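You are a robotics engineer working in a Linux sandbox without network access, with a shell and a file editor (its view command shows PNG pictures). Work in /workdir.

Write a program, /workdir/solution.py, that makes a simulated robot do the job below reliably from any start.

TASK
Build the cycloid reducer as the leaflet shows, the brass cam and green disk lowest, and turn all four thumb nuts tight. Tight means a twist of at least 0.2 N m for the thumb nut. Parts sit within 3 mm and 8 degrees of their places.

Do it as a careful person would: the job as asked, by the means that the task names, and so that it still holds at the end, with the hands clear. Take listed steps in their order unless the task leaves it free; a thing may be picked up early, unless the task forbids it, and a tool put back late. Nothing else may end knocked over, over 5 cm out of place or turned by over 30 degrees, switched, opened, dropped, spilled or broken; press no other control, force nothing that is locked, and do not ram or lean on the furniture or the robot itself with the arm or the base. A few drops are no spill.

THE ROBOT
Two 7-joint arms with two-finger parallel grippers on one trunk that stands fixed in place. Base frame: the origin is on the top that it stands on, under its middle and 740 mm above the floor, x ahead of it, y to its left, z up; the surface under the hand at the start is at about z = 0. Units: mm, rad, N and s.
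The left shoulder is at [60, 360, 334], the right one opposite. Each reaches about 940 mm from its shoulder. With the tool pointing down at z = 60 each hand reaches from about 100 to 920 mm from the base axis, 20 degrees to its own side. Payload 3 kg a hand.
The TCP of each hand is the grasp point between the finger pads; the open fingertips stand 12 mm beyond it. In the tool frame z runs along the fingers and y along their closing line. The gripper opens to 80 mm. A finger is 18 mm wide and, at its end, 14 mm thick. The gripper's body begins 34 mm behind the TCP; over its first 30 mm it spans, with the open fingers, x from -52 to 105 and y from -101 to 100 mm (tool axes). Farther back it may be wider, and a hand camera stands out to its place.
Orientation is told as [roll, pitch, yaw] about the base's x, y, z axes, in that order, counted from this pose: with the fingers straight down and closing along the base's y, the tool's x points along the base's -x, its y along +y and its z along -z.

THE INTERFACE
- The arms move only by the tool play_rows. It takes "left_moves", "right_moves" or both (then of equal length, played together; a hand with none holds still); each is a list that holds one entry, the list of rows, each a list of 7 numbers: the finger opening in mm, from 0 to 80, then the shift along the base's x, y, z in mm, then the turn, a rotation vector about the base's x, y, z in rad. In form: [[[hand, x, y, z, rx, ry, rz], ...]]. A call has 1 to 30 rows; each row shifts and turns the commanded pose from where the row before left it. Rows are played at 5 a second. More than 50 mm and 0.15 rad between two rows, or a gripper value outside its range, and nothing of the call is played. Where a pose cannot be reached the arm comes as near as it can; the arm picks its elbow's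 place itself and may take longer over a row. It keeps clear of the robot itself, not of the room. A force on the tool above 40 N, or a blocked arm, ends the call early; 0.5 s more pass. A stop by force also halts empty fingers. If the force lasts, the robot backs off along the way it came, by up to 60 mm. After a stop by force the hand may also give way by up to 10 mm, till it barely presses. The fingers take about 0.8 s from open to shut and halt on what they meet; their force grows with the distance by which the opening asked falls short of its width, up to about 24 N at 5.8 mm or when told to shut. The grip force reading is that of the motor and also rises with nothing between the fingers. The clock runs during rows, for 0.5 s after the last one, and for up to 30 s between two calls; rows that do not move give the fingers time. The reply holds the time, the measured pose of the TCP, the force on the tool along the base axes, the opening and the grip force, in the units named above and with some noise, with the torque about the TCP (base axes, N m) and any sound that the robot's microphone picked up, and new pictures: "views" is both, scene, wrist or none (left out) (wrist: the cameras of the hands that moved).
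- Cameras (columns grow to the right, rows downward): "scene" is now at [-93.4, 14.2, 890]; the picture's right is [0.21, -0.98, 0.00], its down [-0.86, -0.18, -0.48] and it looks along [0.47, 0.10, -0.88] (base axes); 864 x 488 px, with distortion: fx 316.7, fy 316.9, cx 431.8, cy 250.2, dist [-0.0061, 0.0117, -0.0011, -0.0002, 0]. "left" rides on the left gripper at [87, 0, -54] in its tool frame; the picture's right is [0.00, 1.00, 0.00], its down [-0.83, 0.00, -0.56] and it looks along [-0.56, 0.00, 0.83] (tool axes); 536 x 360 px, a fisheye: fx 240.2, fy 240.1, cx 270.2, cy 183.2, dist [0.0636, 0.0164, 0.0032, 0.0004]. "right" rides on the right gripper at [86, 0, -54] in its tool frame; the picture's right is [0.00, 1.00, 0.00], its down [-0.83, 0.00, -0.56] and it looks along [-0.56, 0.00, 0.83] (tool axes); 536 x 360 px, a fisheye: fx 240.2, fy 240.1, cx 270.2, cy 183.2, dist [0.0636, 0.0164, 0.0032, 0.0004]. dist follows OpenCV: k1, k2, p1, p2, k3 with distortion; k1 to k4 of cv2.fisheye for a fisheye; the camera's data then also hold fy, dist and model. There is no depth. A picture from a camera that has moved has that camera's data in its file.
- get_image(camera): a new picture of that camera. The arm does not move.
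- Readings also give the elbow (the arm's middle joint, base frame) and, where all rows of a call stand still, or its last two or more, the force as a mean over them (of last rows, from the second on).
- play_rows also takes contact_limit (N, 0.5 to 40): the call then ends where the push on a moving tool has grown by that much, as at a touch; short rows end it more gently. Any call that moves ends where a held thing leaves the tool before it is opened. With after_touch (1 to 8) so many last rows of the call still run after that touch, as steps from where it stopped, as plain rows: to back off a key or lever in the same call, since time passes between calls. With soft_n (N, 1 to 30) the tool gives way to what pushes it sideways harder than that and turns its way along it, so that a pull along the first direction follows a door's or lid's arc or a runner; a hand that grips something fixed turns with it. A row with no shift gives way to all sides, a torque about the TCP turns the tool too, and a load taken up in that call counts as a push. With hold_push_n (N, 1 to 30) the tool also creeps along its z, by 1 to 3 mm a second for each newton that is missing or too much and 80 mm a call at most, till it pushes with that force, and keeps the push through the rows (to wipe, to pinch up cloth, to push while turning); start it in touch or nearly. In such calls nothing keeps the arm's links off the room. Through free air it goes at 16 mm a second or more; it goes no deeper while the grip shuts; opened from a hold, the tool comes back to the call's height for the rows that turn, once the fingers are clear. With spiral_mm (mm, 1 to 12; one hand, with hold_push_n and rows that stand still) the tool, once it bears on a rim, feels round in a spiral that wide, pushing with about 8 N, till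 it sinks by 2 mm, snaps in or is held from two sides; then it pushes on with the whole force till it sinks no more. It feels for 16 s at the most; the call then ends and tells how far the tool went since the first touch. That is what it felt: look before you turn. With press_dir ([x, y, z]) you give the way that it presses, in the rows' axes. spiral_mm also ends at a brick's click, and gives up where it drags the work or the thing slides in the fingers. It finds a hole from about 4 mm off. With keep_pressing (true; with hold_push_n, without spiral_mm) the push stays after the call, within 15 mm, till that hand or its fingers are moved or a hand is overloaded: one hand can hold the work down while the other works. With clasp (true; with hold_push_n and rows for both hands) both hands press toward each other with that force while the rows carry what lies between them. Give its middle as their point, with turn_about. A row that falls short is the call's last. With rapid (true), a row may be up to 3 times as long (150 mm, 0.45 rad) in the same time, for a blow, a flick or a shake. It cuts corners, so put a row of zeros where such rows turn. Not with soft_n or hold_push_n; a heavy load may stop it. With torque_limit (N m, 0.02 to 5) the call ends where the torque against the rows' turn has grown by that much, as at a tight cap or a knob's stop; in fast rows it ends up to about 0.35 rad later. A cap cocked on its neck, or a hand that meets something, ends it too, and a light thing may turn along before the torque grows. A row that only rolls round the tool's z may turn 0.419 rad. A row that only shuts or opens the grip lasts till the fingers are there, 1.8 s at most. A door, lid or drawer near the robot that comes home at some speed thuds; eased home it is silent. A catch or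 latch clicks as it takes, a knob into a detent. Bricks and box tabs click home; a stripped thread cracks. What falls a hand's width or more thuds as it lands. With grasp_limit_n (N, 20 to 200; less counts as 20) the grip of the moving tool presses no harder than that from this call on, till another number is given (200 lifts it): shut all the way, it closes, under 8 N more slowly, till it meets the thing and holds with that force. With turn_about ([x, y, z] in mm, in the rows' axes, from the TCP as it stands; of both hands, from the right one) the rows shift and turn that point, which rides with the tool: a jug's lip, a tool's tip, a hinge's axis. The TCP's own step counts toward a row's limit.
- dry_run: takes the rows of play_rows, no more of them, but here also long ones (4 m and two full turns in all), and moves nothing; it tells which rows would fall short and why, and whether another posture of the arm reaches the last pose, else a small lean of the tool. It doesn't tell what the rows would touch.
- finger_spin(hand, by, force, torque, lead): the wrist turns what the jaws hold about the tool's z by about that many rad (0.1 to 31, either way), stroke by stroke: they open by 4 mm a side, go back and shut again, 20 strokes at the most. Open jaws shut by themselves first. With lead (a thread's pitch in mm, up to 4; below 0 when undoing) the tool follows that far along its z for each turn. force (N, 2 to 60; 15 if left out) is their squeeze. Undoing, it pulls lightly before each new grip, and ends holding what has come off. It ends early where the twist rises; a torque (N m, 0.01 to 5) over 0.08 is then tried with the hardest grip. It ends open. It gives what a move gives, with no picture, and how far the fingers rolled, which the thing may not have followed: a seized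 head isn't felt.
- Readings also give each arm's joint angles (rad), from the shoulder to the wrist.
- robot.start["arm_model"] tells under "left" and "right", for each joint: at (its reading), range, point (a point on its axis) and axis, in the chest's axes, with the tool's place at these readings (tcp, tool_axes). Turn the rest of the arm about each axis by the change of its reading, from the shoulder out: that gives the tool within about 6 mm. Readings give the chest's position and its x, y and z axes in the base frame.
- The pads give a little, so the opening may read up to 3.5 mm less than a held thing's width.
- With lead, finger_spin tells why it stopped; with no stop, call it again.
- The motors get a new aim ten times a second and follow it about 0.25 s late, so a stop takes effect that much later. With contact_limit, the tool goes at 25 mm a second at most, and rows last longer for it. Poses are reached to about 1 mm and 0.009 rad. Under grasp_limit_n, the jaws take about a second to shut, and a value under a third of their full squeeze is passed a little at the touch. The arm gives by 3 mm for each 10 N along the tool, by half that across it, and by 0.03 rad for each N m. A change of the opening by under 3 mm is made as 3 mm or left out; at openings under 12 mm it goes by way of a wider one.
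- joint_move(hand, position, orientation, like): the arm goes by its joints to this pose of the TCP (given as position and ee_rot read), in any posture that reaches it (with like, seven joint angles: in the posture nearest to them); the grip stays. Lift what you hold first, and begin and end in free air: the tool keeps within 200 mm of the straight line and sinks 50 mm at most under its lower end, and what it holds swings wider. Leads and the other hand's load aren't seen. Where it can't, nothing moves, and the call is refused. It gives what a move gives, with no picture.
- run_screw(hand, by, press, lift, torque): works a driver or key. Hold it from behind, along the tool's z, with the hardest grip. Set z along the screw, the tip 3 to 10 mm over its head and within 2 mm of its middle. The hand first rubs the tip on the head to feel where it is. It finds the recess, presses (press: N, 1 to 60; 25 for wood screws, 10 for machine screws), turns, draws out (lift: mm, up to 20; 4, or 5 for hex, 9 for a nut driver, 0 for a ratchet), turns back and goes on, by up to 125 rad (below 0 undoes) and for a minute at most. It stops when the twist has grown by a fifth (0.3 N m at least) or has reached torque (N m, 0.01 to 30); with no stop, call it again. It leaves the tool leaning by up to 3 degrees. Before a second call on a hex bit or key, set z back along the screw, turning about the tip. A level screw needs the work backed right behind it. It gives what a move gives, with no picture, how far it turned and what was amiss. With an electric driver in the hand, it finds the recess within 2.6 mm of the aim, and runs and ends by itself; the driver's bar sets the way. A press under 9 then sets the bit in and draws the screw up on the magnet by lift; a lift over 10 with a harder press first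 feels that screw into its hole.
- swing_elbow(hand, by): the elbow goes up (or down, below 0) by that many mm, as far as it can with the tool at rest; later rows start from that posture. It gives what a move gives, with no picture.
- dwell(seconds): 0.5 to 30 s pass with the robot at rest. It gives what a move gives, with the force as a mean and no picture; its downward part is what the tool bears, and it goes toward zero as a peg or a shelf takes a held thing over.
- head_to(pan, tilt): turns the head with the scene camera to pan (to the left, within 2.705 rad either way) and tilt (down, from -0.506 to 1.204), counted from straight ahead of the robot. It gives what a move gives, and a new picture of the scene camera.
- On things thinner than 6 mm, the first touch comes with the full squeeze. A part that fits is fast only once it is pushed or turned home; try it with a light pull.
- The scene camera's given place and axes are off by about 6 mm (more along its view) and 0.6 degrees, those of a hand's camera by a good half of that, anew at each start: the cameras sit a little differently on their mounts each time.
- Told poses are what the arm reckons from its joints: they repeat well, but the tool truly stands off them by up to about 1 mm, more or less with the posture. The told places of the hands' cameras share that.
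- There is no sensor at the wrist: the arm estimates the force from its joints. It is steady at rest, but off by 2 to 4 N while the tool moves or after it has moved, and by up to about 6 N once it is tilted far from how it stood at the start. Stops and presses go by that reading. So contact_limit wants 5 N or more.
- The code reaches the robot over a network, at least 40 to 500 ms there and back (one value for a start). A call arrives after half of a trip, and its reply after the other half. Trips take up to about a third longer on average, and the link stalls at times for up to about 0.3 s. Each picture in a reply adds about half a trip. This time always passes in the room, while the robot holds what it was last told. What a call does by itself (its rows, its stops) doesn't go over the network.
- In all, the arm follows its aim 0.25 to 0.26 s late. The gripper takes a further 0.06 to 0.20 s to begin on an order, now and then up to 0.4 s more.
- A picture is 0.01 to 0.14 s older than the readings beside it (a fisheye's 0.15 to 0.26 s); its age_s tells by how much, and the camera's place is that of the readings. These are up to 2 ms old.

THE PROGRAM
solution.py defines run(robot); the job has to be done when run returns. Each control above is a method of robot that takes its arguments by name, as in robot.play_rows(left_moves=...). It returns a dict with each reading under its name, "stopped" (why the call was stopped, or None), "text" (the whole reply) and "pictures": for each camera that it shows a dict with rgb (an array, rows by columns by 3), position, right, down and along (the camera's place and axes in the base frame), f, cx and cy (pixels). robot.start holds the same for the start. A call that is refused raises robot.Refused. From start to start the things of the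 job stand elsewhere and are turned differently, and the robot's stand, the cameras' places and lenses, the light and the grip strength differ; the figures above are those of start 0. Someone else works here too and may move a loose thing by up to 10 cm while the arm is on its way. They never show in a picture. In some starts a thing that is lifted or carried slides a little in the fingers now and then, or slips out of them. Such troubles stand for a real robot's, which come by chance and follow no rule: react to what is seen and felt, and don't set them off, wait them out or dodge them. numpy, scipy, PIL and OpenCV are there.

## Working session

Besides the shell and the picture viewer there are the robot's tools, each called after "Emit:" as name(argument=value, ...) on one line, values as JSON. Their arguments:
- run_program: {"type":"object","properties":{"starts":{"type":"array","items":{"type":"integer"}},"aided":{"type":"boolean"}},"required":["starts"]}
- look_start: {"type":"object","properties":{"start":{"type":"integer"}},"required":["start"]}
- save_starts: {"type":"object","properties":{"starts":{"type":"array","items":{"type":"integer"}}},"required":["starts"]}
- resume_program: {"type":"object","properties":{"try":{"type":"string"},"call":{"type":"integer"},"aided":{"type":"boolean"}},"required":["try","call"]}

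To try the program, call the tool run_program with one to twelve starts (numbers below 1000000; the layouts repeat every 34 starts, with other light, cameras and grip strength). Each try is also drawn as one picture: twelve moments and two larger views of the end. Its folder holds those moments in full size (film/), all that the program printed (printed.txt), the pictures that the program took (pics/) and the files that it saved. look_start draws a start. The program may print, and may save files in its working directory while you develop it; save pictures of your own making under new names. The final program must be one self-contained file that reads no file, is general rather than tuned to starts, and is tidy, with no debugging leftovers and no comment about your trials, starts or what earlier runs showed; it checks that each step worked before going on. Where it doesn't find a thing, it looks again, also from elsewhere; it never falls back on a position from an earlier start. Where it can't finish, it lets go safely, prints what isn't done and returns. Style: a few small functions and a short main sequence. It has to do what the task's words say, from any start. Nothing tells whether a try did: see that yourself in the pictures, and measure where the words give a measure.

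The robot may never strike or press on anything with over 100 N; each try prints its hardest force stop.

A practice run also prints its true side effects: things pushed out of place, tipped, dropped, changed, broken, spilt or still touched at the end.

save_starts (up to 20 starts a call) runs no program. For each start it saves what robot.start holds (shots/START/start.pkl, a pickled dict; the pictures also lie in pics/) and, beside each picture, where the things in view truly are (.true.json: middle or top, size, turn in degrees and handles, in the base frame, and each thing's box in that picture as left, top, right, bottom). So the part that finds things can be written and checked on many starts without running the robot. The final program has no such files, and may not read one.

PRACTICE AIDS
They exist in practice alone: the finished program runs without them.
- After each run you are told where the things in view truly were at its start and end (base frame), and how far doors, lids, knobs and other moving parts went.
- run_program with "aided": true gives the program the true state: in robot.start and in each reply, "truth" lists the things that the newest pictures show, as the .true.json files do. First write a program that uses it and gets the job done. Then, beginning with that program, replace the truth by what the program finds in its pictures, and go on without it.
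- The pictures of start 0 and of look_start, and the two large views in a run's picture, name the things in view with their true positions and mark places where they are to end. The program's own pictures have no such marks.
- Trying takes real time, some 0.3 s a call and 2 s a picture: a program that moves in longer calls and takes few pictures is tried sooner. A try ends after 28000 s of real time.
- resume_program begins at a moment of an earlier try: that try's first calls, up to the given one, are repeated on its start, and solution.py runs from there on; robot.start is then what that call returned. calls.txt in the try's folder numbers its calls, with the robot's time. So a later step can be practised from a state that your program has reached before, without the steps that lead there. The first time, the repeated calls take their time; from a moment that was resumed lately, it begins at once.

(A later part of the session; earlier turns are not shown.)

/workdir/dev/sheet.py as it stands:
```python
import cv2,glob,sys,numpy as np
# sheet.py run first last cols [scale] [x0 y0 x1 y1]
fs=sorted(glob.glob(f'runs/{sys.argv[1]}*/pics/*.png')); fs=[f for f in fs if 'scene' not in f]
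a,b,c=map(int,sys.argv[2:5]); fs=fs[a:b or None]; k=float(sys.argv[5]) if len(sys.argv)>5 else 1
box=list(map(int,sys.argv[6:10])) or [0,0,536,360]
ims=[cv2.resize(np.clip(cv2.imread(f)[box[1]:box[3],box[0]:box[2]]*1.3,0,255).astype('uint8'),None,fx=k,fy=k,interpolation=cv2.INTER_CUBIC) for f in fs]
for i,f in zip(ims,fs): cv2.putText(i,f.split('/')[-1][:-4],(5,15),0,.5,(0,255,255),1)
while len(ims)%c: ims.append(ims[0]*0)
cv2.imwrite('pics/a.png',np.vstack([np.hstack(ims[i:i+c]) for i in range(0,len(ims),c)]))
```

View /workdir/pics/a.png

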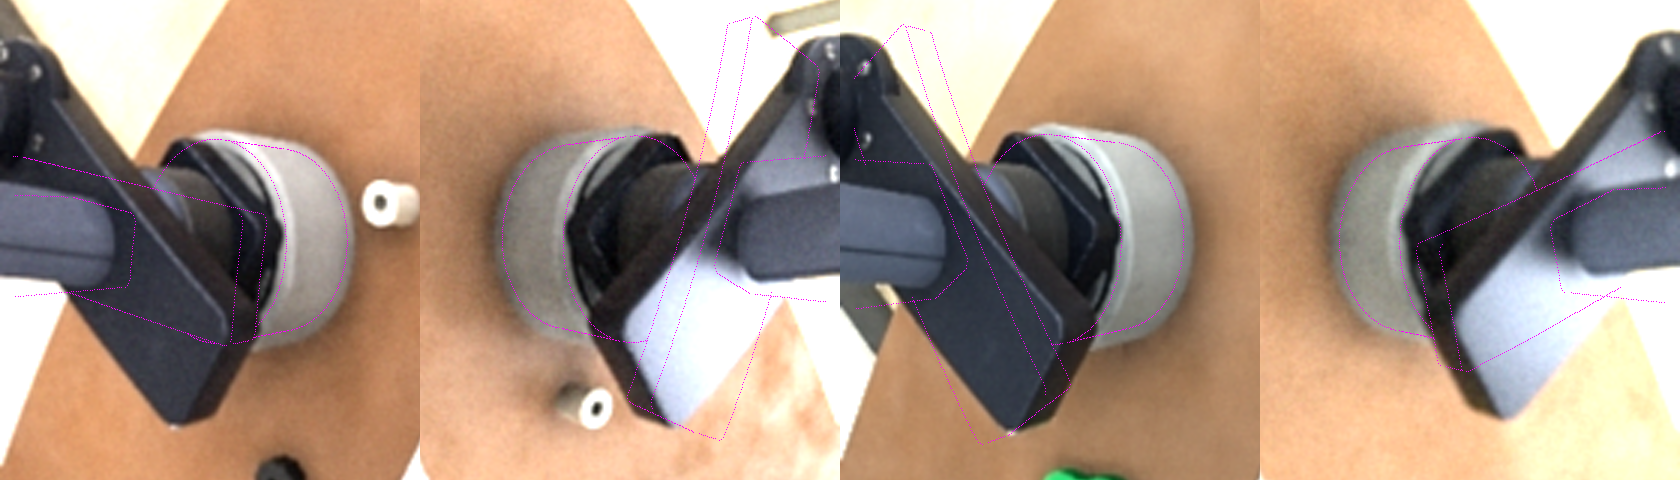

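```bash
cd /workdir; for r in 004 005 006 007 008 010 013 015; do echo $r $(ls runs/${r}_*/pics/*.png | wc -l); done; python3 dev/sheet.py 005 0 24 6 0.5
```

```text
004 20
005 21
006 11
007 25
008 21
010 59
013 3
015 3
```

View /workdir/pics/a.png

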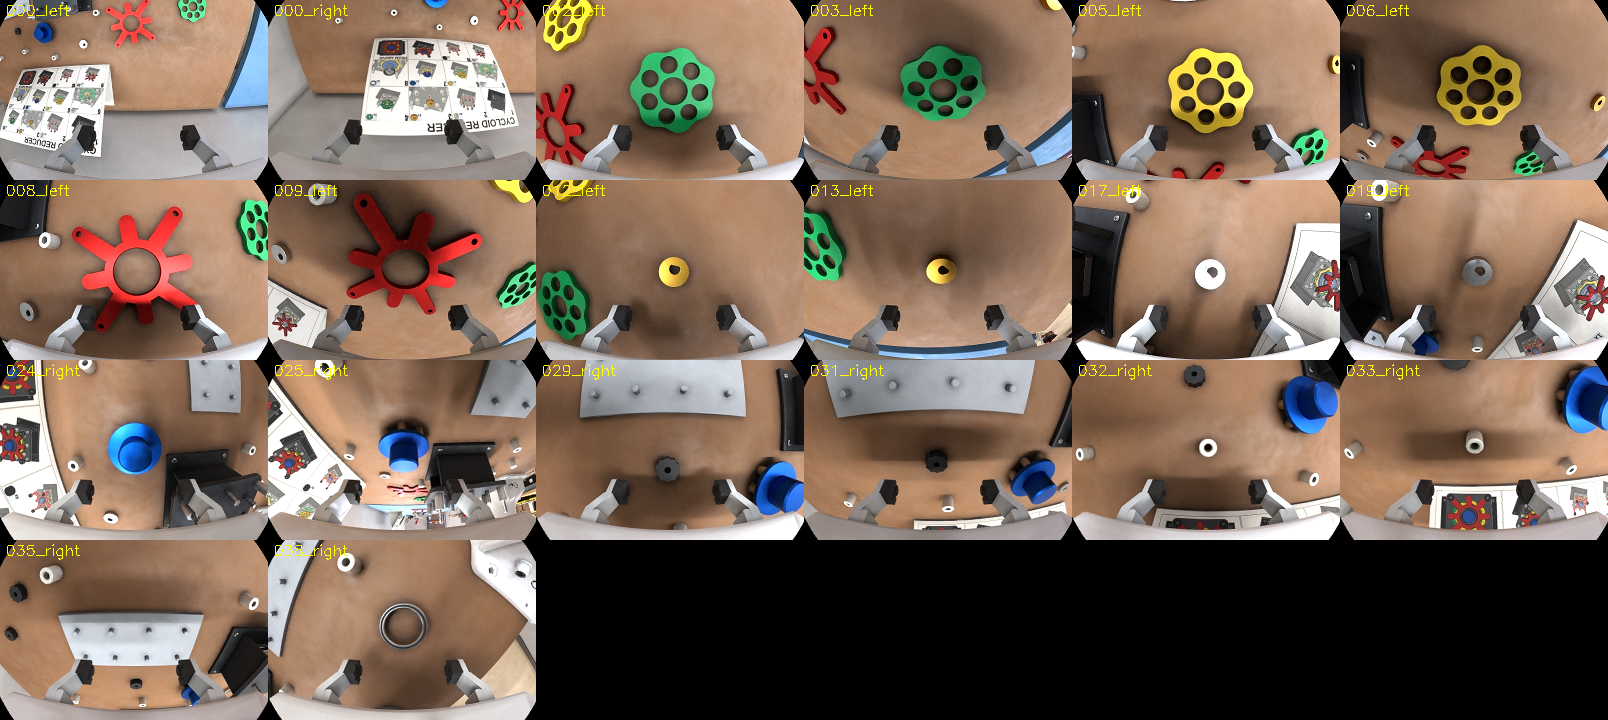

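```bash
cd /workdir; ls; ls dev; wc -l dev/p*.py dev/dbg.py dev/off.py
```

```text
__pycache__
dev
pics
runs
shots
solution.py
start0
ba.py
bench
build.sh
cal0.py
cam.py
chart.py
dbg.py
edge.py
meas1.py
mkres.py
mv.py
off.py
old
p1_model.py
p2_vision.py
p3_hand.py
p4_plan.py
p5_bench.py
pads.py
res.py
sheet.py
t_base.py
t_bc.py
t_bc2.py
t_cal.py
t_cam.py
t_chart.py
t_col.py
t_det.py
t_fl.py
t_fl2.py
t_l1.py
t_mast.py
t_nut.py
t_pads.py
t_plan.py
t_rack.py
t_rol.py
t_shaft.py
t_shaft2.py
t_why.py
x1.py
x2.py
x2m.py
x3m.py
x4.py
x4m.py
x5.py
x5m.py
x6m.py
x7.py
x8.py
  305 dev/p1_model.py
  247 dev/p2_vision.py
  134 dev/p3_hand.py
  148 dev/p4_plan.py
  405 dev/p5_bench.py
   18 dev/pads.py
   59 dev/dbg.py
   56 dev/off.py
 1372 total
```

```bash
cd /workdir; cat dev/p1_model.py dev/p2_vision.py
```

```text
"""Builds the cycloid reducer of the leaflet with two arms. Lengths are in mm, poses are 4 x 4 matrices."""
from collections import Counter, namedtuple
from contextlib import suppress
from copy import copy
from functools import cached_property, lru_cache
from itertools import product

import cv2
import numpy as np
from numpy import cos, pi, sin
from numpy.linalg import inv, norm
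from scipy.ndimage import label, maximum_filter
from scipy.optimize import least_squares
from scipy.spatial import cKDTree
from scipy.spatial.transform import Rotation


class Failed(Exception):
    """A step did not work out, but may at another go."""


class Stuck(Exception):
    """The job can't be finished."""


# ---------------------------------------------------------------- poses

def pose(x=0.0, y=0.0, z=0.0, yaw=0.0, pitch=0.0, roll=0.0):
    T = np.eye(4)
    T[:3, :3] = Rotation.from_euler("xyz", (roll, pitch, yaw)).as_matrix()
    T[:3, 3] = x, y, z
    return T


def motion(step):
    """The pose that shifts by step[:3] and turns by the rotation vector step[3:]."""
    T = np.eye(4)
    T[:3, :3] = Rotation.from_rotvec(step[3:]).as_matrix()
    T[:3, 3] = step[:3]
    return T


def step_of(T):
    return np.r_[T[:3, 3], Rotation.from_matrix(T[:3, :3]).as_rotvec()]


def step_between(A, B):
    """Shift and turn from pose A to pose B, along the robot's axes."""
    return np.r_[B[:3, 3] - A[:3, 3], Rotation.from_matrix(B[:3, :3] @ A[:3, :3].T).as_rotvec()]


def apply(T, points):
    return points @ T[:3, :3].T + T[:3, 3]


def raised(T, height):
    return pose(z=height) @ T


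def yaw_of(T):
    return np.arctan2(T[1, 0], T[0, 0])


def apart(A, B):
    """Distance of two poses as seen from above."""
    return norm(A[:2, 3] - B[:2, 3])


def unit(vector):
    return vector / norm(vector)


def wrap(angle, period=2 * pi):
    return (angle + period / 2) % period - period / 2


def grid(*axes):
    return np.stack(np.meshgrid(*axes, indexing="ij"), -1).reshape(-1, len(axes))


DOWN = np.diag([-1.0, 1.0, -1.0, 1.0])  # the tool's axes with the fingers straight down


# ---------------------------------------------------------------- shapes
# A plane figure is a function of (x, y): the distance to its outline, below zero inside.

def disc(radius, x0=0.0):
    return lambda x, y: np.hypot(x - x0, y) - radius


def slab(half_x, half_y, corner=0.0, x0=0.0):
    def figure(x, y):
        a, b = abs(x - x0) - half_x + corner, abs(y) - half_y + corner
        return np.hypot(np.maximum(a, 0), np.maximum(b, 0)) + np.minimum(np.maximum(a, b), 0) - corner
    return figure


def around(count, figure, phase=0.0):
    """The figure repeated count times round the origin."""
    def repeated(x, y):
        radius, angle = np.hypot(x, y), wrap(np.arctan2(y, x) - phase, 2 * pi / count)
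        return figure(radius * cos(angle), radius * sin(angle))
    return repeated


def lobes(mean, *heights, count, phase=0.0):
    def figure(x, y):
        angle = count * (np.arctan2(y, x) - phase)
        return np.hypot(x, y) - mean - sum(h * cos((k + 1) * angle) for k, h in enumerate(heights))
    return figure


def union(*figures):
    return lambda x, y: np.minimum.reduce([f(x, y) for f in figures])


def cut(figure, *holes):
    return lambda x, y: np.maximum(figure(x, y), -union(*holes)(x, y))


def keyed(radius, flat, x0=0.0, side=1):
    """A circle with a flat on its +x (side 1) or -x (side -1) side."""
    return lambda x, y: np.maximum(np.hypot(x - x0, y) - radius, side * (x - x0) - flat)


@lru_cache(None)
def outline(figure, radius):
    """Points about 1 mm apart on the figure's outline, their normals and the index of each one's successor."""
    line = np.arange(-radius - 1, radius + 1, 0.25)
    inside = (figure(line[None], line[:, None]) < 0).astype(np.uint8)
    loops = [line[c[::4, 0]] for c in cv2.findContours(inside, cv2.RETR_LIST, cv2.CHAIN_APPROX_NONE)[0]]
    starts = np.cumsum([0] + [len(loop) for loop in loops])
    successor = np.concatenate([np.roll(np.arange(a, b), -1) for a, b in zip(starts, starts[1:])])
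    xy = np.vstack(loops)
    for _ in range(3):
        value = figure(*xy.T)
        slope = np.stack([figure(*(xy + d).T) - figure(*(xy - d).T) for d in np.eye(2) * 0.01], 1) / 0.02
        xy = xy - slope * (value / np.maximum((slope ** 2).sum(1), 0.25))[:, None]
    return xy, slope / np.maximum(norm(slope, axis=1, keepdims=True), 1e-6), successor


Layer = namedtuple("Layer", "figure bottom top upper_chamfer lower_chamfer", defaults=(0, 0))


class Shape:
    """A stack of layers that looks the same after a turn by `period` (0: after any turn)."""

    def __init__(self, radius, period, *layers, face=0):
        self.radius, self.period, self.layers = radius, period, [Layer(*layer) for layer in layers]
        self.height, self.face, self.turn = max(layer.top for layer in self.layers), self.layers[face], np.eye(4)

    def hides(self, points, eye):
        """Which of the points cannot be seen from the eye through this shape."""
        distance = norm(eye - points, axis=1)
        rays = (eye - points) / distance[:, None]
        rise = np.where(abs(rays[:, 2]) < 1e-6, 1e-6, rays[:, 2])
        hidden = np.zeros(len(points), bool)
        for figure, z0, z1, upper, lower in self.layers:
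            a, b = np.sort([np.clip((z - points[:, 2]) / rise, 0, distance) for z in (z0 + 0.1, z1 - 0.1)], 0)
            along = a[:, None] + np.minimum(b - a, 100 + z1 - z0)[:, None] * np.linspace(0, 1, 12)
            x, y, z = (points[:, k, None] + along * rays[:, k, None] for k in range(3))
            inset = np.maximum(np.maximum(upper - z1 + z, lower - z + z0), 0)
            hidden |= (a != b) & ((figure(x, y) + inset).min(1) < -0.15)
        return hidden

    def edges(self, eye):
        """Points and tangents of the edges that face the eye."""
        points, tangents = [], []
        for figure, z0, z1, upper, lower in self.layers:
            xy, normal, successor = outline(figure, self.radius)
            wall, over, under = ((eye[:2] - xy) * normal).sum(1), eye[2] - z1, z0 - eye[2]
            tall = wall * (z1 - z0) > 1.2e-2 * (((eye[:2] - xy) ** 2).sum(1) + over ** 2)
            rings = [(upper, z1, (wall < 0) | tall | (upper > 0) if over > 0 else wall + over * (upper > 0) > 0),
                     (lower, z0, (under > 0) | (wall + under * (lower > 0) > 0))]
            rings += [(0, z1 - upper, (wall + over > 0) & ((wall < 0) | tall))] * bool(upper)
            rings += [(0, z0 + lower, wall > 0)] * bool(lower)
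            for inset, z, seen in rings:
                points.append(np.c_[xy - inset * normal, 0 * wall + z][seen])
                tangents.append(np.c_[-normal[:, 1], normal[:, 0], 0 * wall][seen])
            for corner in xy[(wall > 0) != (wall[successor] > 0)]:
                points.append(grid(corner[:1], corner[1:], np.arange(z0 + 2, z1 - 1.5)))
                tangents.append(np.tile([0.0, 0.0, 1.0], (len(points[-1]), 1)))
        return np.vstack(points), np.vstack(tangents)

    @cached_property
    def surface(self):
        """Points a few mm apart on the walls and top faces."""
        points = []
        for figure, z0, z1, _, _ in self.layers:
            rim = outline(figure, self.radius)[0][::2 + self.radius // 50]
            face = grid(*[np.arange(-self.radius, self.radius, 7.0)] * 2)
            face = face[figure(*face.T) < 0]
            points += [np.c_[rim, np.full(len(rim), z)] for z in np.linspace(z1, z0, 2 + int(z1 - z0) // 12)]
            points.append(np.c_[face, np.full(len(face), z1)])
        return np.vstack(points)

    def turns(self, step):
        """Angles about a step apart that cover all the ways in which the shape can look."""
        return np.linspace(-self.period / 2, self.period / 2, int(self.period / step) + 1, endpoint=False)

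    def equivalents(self, T):
        """The poses in which the shape looks as it does at T."""
        count = round(2 * pi / self.period) if self.period else 32
        return [T @ pose(yaw=2 * pi * k / count) for k in range(count)]


class Tipped(Shape):
    """A shape that is tipped over into the pose `turn`; its layers tell roughly how it looks from above."""

    def __init__(self, shape, turn, radius, period, *layers):
        super().__init__(radius, period, *layers)
        self.shape, self.turn, self.surface = shape, turn, apply(turn, shape.surface)
        self.height = self.surface[:, 2].max()

    def hides(self, points, eye):
        return self.shape.hides(apply(inv(self.turn), points), apply(inv(self.turn), eye))

    def edges(self, eye):
        points, tangents = self.shape.edges(apply(inv(self.turn), eye))
        return apply(self.turn, points), tangents @ self.turn[:3, :3].T


PLATE_TOP, RING_RADIUS, POST_RADIUS, THROW, LAYER = 78.0, 56.0, 80.6, 3.0, 9.0
LOBE = 2 * pi / 7


def cam_shape(flat_side):
    """A cam; its x axis points from the bore to its middle."""
    return Shape(15, 2 * pi, (cut(disc(14.7), keyed(5.25, 3.5, -THROW, flat_side)), 0, LAYER))


def disk_shape(lobe_phase):
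    """A lobed disk; its x axis points at one of the seven holes."""
    rim = lobes(46.3, 2.9, -0.2, count=7, phase=lobe_phase)
    return Shape(50, LOBE, (cut(rim, disc(15.2), around(7, disc(9.3, 29))), 0, LAYER))


def rack_pegs(x, y):
    return np.hypot(abs(abs(x) - 49.6) - 24.8, abs(y) - 25.8) - 3


BASE = Shape(100, pi / 2,
             (slab(69.3, 69.3, 12), 70, PLATE_TOP),
             (around(8, disc(3.9, RING_RADIUS)), PLATE_TOP, 100.5, 1.5),
             (around(4, disc(6.4, POST_RADIUS), pi / 4), PLATE_TOP, 102.3),
             (around(4, disc(2.85, POST_RADIUS), pi / 4), 102.3, 123.5))
SHAFT = Shape(6, 2 * pi, (lambda x, y: keyed(4.95, 3.1)(y, x), PLATE_TOP, 94.5, 1.1))  # its flat faces +y
ROLLER = Shape(9, 0, (cut(disc(9), disc(4.25)), 0, 22, 1.05, 1.05))

SHAPES = {
    "roller": ROLLER,
    "lying roller": Tipped(ROLLER, pose(-11, 0, 9, pitch=pi / 2), 14, pi, (slab(11, 9.5), 0, 12)),
    "brass cam": cam_shape(-1),
    "green disk": disk_shape(LOBE / 2),
    "steel cam": cam_shape(1),
    "yellow disk": disk_shape(0),
    "flange": Shape(37, LOBE, (around(7, disc(5.95, 29)), 0, 16.5, 0, 1.5), (disc(36.9), 16.5, 22, 0.7),
                    (disc(19.9), 22, 49.5, 2), face=1),
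    "bearing": Shape(26, 0, (cut(disc(25.7), disc(20.35)), 0, 12, 1.35)),
    "cover": Shape(90, pi / 2, (cut(union(disc(35.65), around(4, slab(64.25, 8.8, 8.8)),
                                          around(4, slab(88.8, 8.8, 8.8), pi / 4)),
                                    disc(26.5), around(4, disc(3.5, POST_RADIUS), pi / 4)), 0, 7.7)),
    "nut": Shape(13, pi / 5, (cut(lobes(12.35, 0.45, count=10), disc(3.3)), 0, 12)),
    "rack": Shape(112, pi, (slab(98.7, 49.5), 0, 6), (rack_pegs, 6, 14)),
    "leaflet": Tipped(Shape(212, pi, (slab(148.5, 210), -1, 0)), pose(pitch=-pi / 3) @ pose(148.5), 212, 0.8,
                      (slab(4, 210, 0, 4), 0, 6), (slab(150, 210, 0, 150), 0, 257)),
    "base": Shape(100, pi, (slab(62, 84), 0, 8), (slab(52, 55), 8, 70), *BASE.layers, *SHAFT.layers),
    "mast": Shape(95, 0, (disc(46), 0, 46), (slab(81, 26, 5, -9), 75, 102), (slab(45, 30, 5, -15), 0, 400)),
    "arm": Shape(160, 0, (slab(95, 98, 20, -60), 0, 20), (disc(75), 0, 400), face=1),
}

# Hue (degrees), saturation and brightness (the table's is 110), each from and to.
WHITE, GREY = (0, 360, 0, 0.28, 100, 999), (0, 360, 0, 0.35, 0, 999)
YELLOW, TABLE = (31, 62, 0.22, 1, 105, 999), (8, 33, 0.25, 0.62, 30, 999)
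PAINTS = {
    "roller": WHITE, "lying roller": WHITE, "leaflet": WHITE, "brass cam": YELLOW, "yellow disk": YELLOW,
    "steel cam": (0, 360, 0, 0.22, 75, 999), "green disk": (110, 170, 0.25, 1, 30, 999),
    "flange": (195, 240, 0.4, 1, 20, 999), "bearing": (0, 360, 0, 0.3, 0, 999), "cover": (-15, 12, 0.45, 1, 60, 999),
    "nut": (0, 360, 0, 0.28, 0, 85), "rack": (0, 360, 0, 0.2, 80, 999),
}


class Thing:
    """Something of a known kind at a pose."""

    def __init__(self, kind, T):
        self.kind, self.pose, self.shape, self.part = kind, T, SHAPES[kind], kind.replace("lying ", "")

    @property
    def points(self):
        return apply(self.pose, self.shape.surface)

    def gap(self, T):
        """How far the pose T lies outside this thing, seen from above."""
        return min(layer.figure(*apply(inv(self.pose), T[:3, 3])[:2]) for layer in self.shape.layers)


def hand_boxes(width):
    """The hand as boxes (lower corner, upper corner) in the tool frame; the first four are the fingers."""
    w = width / 2
    return np.array([[(-9, w, -6), (9, w + 14, 12)], [(-9, -w - 14, -6), (9, -w, 12)],
                     [(-11, w + 5, -35), (11, w + 26, -6)], [(-11, -w - 26, -35), (11, -w - 5, -6)],
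                     [(-21, -103, -110), (21, 103, -34)], [(-53, -17, -82), (-21, 17, -44)],
                     [(72, -16, -84), (112, 16, -47)], [(21, -8, -100), (72, 8, -68)],
                     [(-45, -45, -300), (45, 45, -80)]], float)


# ---------------------------------------------------------------- fitting shapes to pictures

def camera_pose(picture):
    T = np.eye(4)
    T[:3] = np.column_stack([picture[key] for key in ("right", "down", "along", "position")])
    return T


def slope_products(tones):
    """The products xx, xy and yy of the image's slopes, summed over the colours."""
    dx, dy = (cv2.Sobel(tones, cv2.CV_32F, *d, scale=0.125) for d in ((1, 0), (0, 1)))
    return cv2.merge([cv2.transform(a * b, np.ones((1, 3))) for a, b in ((dx, dx), (dx, dy), (dy, dy))])


def painted(rgb, paint):
    """Where the colours lie within the paint's range."""
    hue, saturation, brightness = cv2.split(cv2.cvtColor(np.maximum(rgb, 0), cv2.COLOR_RGB2HSV))
    return (((hue - paint[0]) % 360 <= paint[1] - paint[0]) & (paint[2] <= saturation) & (saturation <= paint[3])
            & (paint[4] <= brightness) & (brightness <= paint[5]))


class View:
    """A picture and its camera; for a hand camera also the hand, its pose and its opening."""

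    def __init__(self, picture, hand=None):
        self.picture, self.hand, self.told = picture, hand, camera_pose(picture)
        self.rgb = np.array(picture["rgb"], np.float32)
        self.rgb *= np.clip(110 / np.median(np.r_[self.rgb[painted(self.rgb, TABLE), 0], 110]), 0.6, 1.6)
        self.tones = np.sqrt(self.rgb + 8)
        self.slopes = slope_products(self.tones)
        if hand:
            self.tool, self.width = self.told @ inv(hand.told_mount), hand.width

    @property
    def pose(self):
        return self.tool @ self.hand.mount if self.hand else self.told

    def in_hand(self):
        """This view with the tool frame in place of the robot's."""
        view = copy(self)
        view.tool = np.eye(4)
        return view

    def project(self, points):
        p, k = self.picture, self.picture["dist"]
        x, y, z = np.moveaxis(apply(inv(self.pose), points), -1, 0)
        off_axis = np.hypot(x, y) + 1e-9
        if p["model"] == "fisheye":
            angle = np.arctan2(off_axis, z)
            scale = angle * np.polyval([*k[::-1], 1], angle ** 2) / off_axis
        else:
            z = np.maximum(z, 1.0)
            scale = np.polyval([k[1], k[0], 1], (off_axis / z) ** 2) / z
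        return np.stack([p["f"] * x * scale + p["cx"], p["fy"] * y * scale + p["cy"]], -1)

    def shows(self, points, things=()):
        """Which points lie in the picture, hidden neither by the hand nor by the things."""
        uv, (rows, columns) = self.project(points), self.rgb.shape[:2]
        seen = ((uv > 4) & (uv < (columns - 5, rows - 5))).all(1)
        if self.hand:
            seen &= norm(uv - (self.picture["cx"], self.picture["cy"]), axis=1) < 0.52 * columns
            eye = self.hand.mount[:3, 3]
            rays = apply(inv(self.tool), points) - eye + 1e-9
            for low, high in hand_boxes(self.width)[:5]:
                a, b = (low - 0.7 - eye) / rays, (high + 0.7 - eye) / rays
                enter = np.minimum(a, b).max(1)
                seen &= ~((enter < np.maximum(a, b).min(1)) & (enter > 0) & (enter < 1))
        for thing in things:
            near = seen & (norm(points - thing.pose[:3, 3], axis=1) < thing.shape.radius + 2.5 * thing.shape.height)
            if near.any():
                seen[near] = ~self.hidden(points[near], thing.shape, thing.pose)
        return seen

    def share(self, thing, others):
        """The share of the thing that lies open to this view."""
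        return self.shows(thing.points[::1 + len(thing.shape.surface) // 60], others).mean()

    def hidden(self, points, shape, T):
        return shape.hides(apply(inv(T), points), apply(inv(T), self.pose[:3, 3]))

    def edges(self, shape, T, others=()):
        """The shape's visible edge points and tangents, in its own frame."""
        points, tangents = shape.edges(apply(inv(T), self.pose[:3, 3]))
        seen = self.shows(apply(T, points), others) & ~self.hidden(apply(T, points), shape, T)
        return points[seen], tangents[seen]

    def normals(self, points, tangents, T):
        uv = self.project(apply(T, points))
        along = self.project(apply(T, points + 0.05 * tangents)) - uv
        return uv, along[:, ::-1] * (1, -1) / (norm(along, axis=1, keepdims=True) + 1e-9)


def sample(image, uv):
    uv = np.asarray(uv, np.float32)
    return cv2.remap(image, uv[..., 0], uv[..., 1], cv2.INTER_LINEAR)


def nearest_edges(view, uv, normal, reach):
    """For each point the offset (pixels) along its normal to the likeliest edge, and that edge's contrast."""
    offsets = np.arange(-reach - 1.5, reach + 1.6, 0.5)
    lines = uv[:, None] + offsets[:, None] * normal[:, None]
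    along = (normal[:, ::-1] * (1, -1))[:, None]
    profile = sum(sample(view.tones, lines + k * along) for k in (-1, 0, 1)) / 3
    contrast = norm(profile[:, 2:] - profile[:, :-2], axis=-1)
    before, here, after = contrast[:, :-2], contrast[:, 1:-1], contrast[:, 2:]
    merit = (here > before) * (here >= after) * np.sqrt(here) * np.exp(-0.5 * (offsets[2:-2] / reach) ** 2)
    best = np.arange(len(uv)), merit.argmax(1)
    a, b, c = before[best], here[best], after[best]
    return offsets[2:-2][best[1]] + 0.25 * (a - c) / np.minimum(a - 2 * b + c, -1e-6), b * (merit[best] > 0)


def edge_terms(view, points, tangents, T, reach):
    """Normal equations for the step of T that lays the edges on the picture's, and which edges match already."""
    if len(points) == 0:
        return np.zeros((6, 6)), np.zeros(6), np.zeros(0, bool)
    uv, normal = view.normals(points, tangents, T)
    offset, contrast = nearest_edges(view, uv, normal, reach)
    slope = np.stack([((view.project(apply(T, points + d)) - uv) * normal).sum(1) for d in np.eye(3) * 0.01], 1) / 0.01
    jacobian = np.c_[slope, np.cross(points, slope)]
    weight = np.clip(contrast - 0.2, 0, 1) / (1 + (offset / (0.4 * reach)) ** 2) ** 2
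    return jacobian.T @ (jacobian * weight[:, None]), jacobian.T @ (weight * offset), \
        (abs(offset) < 0.9) & (contrast > 0.3)


def fit(shape, guess, views, spread, others=(), reaches=(4, 3, 2, 1.5, 1.5)):
    """The pose near guess (within spread: three shifts, three turns) that fits the views, and the matching share."""
    T, stiffness = guess, 1 / np.square(spread)
    for reach in reaches:
        terms = [edge_terms(view, *view.edges(shape, T, others), T, reach) for view in views]
        pull = sum(t[1] for t in terms) - stiffness * step_of(inv(guess) @ T)
        T = T @ motion(np.linalg.solve(sum(t[0] for t in terms) + np.diag(stiffness), pull))
    matches = np.concatenate([t[2] for t in terms])
    return T, matches.sum() / max(len(matches), 25)


def edge_support(view, points, tangents, poses, blur):
    """For each of the poses, how strongly the picture shows edges where these would lie (0 to 1)."""
    if len(points) == 0:
        return np.zeros(len(poses))
    tensor = cv2.GaussianBlur(view.slopes, (0, 0), blur)
    thin = 1 + len(points) // 400
    points, tangents, poses = points[::thin], tangents[::thin], np.asarray(poses)
    uv, ahead = (view.project(p @ poses[:, :3, :3].transpose(0, 2, 1) + poses[:, None, :3, 3])
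                 for p in (points, points + 0.05 * tangents))
    tx, ty = np.moveaxis(ahead - uv, -1, 0)
    xx, xy, yy = np.moveaxis(sample(tensor, uv), -1, 0)
    across = (xx * ty * ty - 2 * xy * tx * ty + yy * tx * tx) / (tx * tx + ty * ty + 1e-12)
    return ((2 * across - xx - yy) / (xx + yy + 0.15)).mean(1)


def best_pose(shape, poses, views, others=(), blur=1.0):
    """Of poses that lie close together, the one whose edges the views support most."""
    middle = poses[len(poses) // 2]
    support = sum(edge_support(view, *view.edges(shape, middle, others), poses, blur) for view in views)
    return poses[int(np.argmax(support))]


def best_of(shape, poses, views, others=()):
    """Of poses in which different edges show, the one whose edges the views support most."""
    def support(T, view):
        points, tangents = view.edges(shape, T, others)
        return edge_support(view, points, tangents, [T], 0.8)[0] * len(points)
    return max(poses, key=lambda T: sum(support(T, view) for view in views))


def nearby(T, shift, shift_step, turn=0.0, turn_step=1.0):
    """Poses round T: shifted along its x and y, turned about its z."""
    shifts, turns = (np.linspace(-a, a, 2 * int(round(a / b)) + 1) for a, b in ((shift, shift_step), (turn, turn_step)))
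    return [T @ pose(x, y, 0, yaw) for x, y, yaw in grid(shifts, shifts, turns)]


def pad_edges(width):
    """Points and tangents of the finger pads' clear edges, in the tool frame."""
    corners = np.array([(8.9, 0.5, 10.3), (8.9, 9.2, 10.3), (8.9, 9.4, -4.7), (8.9, 8.2, -4.9), (-8.9, 8.4, -4.7),
                        (-8.9, 0.3, -4.6)]) + (0, width / 2, 0)
    shares = np.linspace(0.15, 0.85, 12)[:, None]
    sides = [(corners[k] * (1, s, 1), corners[k + 1] * (1, s, 1)) for k in (0, 1, 3, 4) for s in (1, -1)]
    return (np.vstack([a + shares * (b - a) for a, b in sides]),
            np.vstack([np.tile((b - a) / norm(b - a), (len(shares), 1)) for a, b in sides]))


# ---------------------------------------------------------------- finding things on the table

class Chart:
    """Pictures laid on level planes over the table, the nearest one counting most."""

    def __init__(self, views, things, cell):
        self.views, self.things, self.cell, self.planes = views, things, cell, {}
        eyes = np.array([view.pose[:2, 3] for view in views])
        corners = np.clip([eyes.min(0) - 500, eyes.max(0) + 500], (-30, -900), (850, 900)).T
        self.xs, self.ys = (a + cell * np.arange((b - a) / cell // 5 * 5) for a, b in corners)

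    def plane(self, z):
        """The colours at this height, and the edges there as cosine and sine of their doubled direction."""
        if z not in self.planes:
            xs, ys, size = self.xs[2::5], self.ys[2::5], (len(self.ys), len(self.xs))
            points, total = grid(xs, ys, [z]), np.full((*size[::-1], 6), 1e-9, np.float32)
            for view in self.views:
                distance = norm(points - view.pose[:3, 3], axis=1)
                weight = (distance < 2.1 * view.pose[2, 3]) * (300 / np.maximum(distance, 250)) ** 4
                weight[weight > 0] *= view.shows(points[weight > 0], self.things)
                weight = cv2.GaussianBlur(np.float32(weight).reshape(len(xs), -1), (3, 3), 0.5) ** 2 / (weight.max() + 1e-9)
                tones = sample(view.tones, cv2.resize(np.float32(view.project(points)).reshape(len(xs), -1, 2), size))
                yy, xy, xx = cv2.split(cv2.GaussianBlur(slope_products(tones), (0, 0), 0.8))
                layers = cv2.merge([tones, (xx - yy) / (xx + yy + 0.08), 2 * xy / (xx + yy + 0.08), np.ones_like(xx)])
                total += cv2.resize(weight, size)[..., None] * layers
            total /= total[..., 5:]
            self.planes[z] = total[..., :3] ** 2 - 8, total[..., 3], total[..., 4]
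        return self.planes[z]

    def likely(self, shape, paint, floor=0):
        """Scores and poses at which the outline and the paint of the shape's face show, the likeliest first."""
        (colours, cosines, sines), figure = self.plane(round((floor + shape.face.top) / 3) * 3), shape.face.figure
        inside, half, scores = np.float32(painted(colours, paint)), int(shape.radius / self.cell) + 2, []
        offsets, yaws = self.cell * grid(*[np.arange(-half, half + 1)] * 2), shape.turns(3 / shape.radius)
        for yaw in yaws:
            turn = pose(yaw=yaw)[:2, :2]
            xy, normal = (part @ turn.T for part in outline(figure, shape.radius)[:2])
            kernels = np.zeros((3, 2 * half + 1, 2 * half + 1), np.float32)
            np.add.at(kernels[:2], (slice(None), *(np.round(xy / self.cell).astype(int) + half).T),
                      np.array([normal[:, 0] ** 2 - normal[:, 1] ** 2, 2 * normal.prod(1)]) / len(xy))
            kernels[2].flat = unit(figure(*(offsets @ turn).T) < -1) ** 2
            a, b, share = (cv2.filter2D(image, -1, kernel, borderType=cv2.BORDER_CONSTANT)
                           for image, kernel in zip((cosines, sines, inside), kernels))
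            scores.append((a + b) * share)
        score, turns = np.max(scores, 0), np.argmax(scores, 0)
        peaks = sorted(np.argwhere((score == maximum_filter(score, 9)) & (score > 0.2)), key=lambda at: -score[tuple(at)])
        return [(score[i, j], pose(self.xs[i], self.ys[j], 0, yaws[turns[i, j]])) for i, j in peaks]

    def table_edges(self):
        """The x of the table's far edge and the y of its right edge."""
        patches = label(cv2.blur(np.float32(painted(self.plane(6)[0], TABLE)), (7, 7)) > 0.8)[0]
        i, j = np.nonzero(patches == 1 + np.bincount(patches.ravel())[1:].argmax())
        return self.xs[i.max()] + 3 * self.cell, self.ys[j.min()] - 3 * self.cell


def level(shape):
    """How far a guess of a pose on the table may be off."""
    return 5, 5, 0.05, 0.001, 0.001, 0.1 if shape.period else 0.001


def best_views(views, thing, others, count=3):
    """The nearest views that show most of the thing."""
    merit = [view.share(thing, others) / norm(view.pose[:3, 3] - thing.pose[:3, 3]) for view in views]
    return [views[k] for k in np.argsort(merit)[::-1][:count] if merit[k] >= 0.5 * max(merit)]
```

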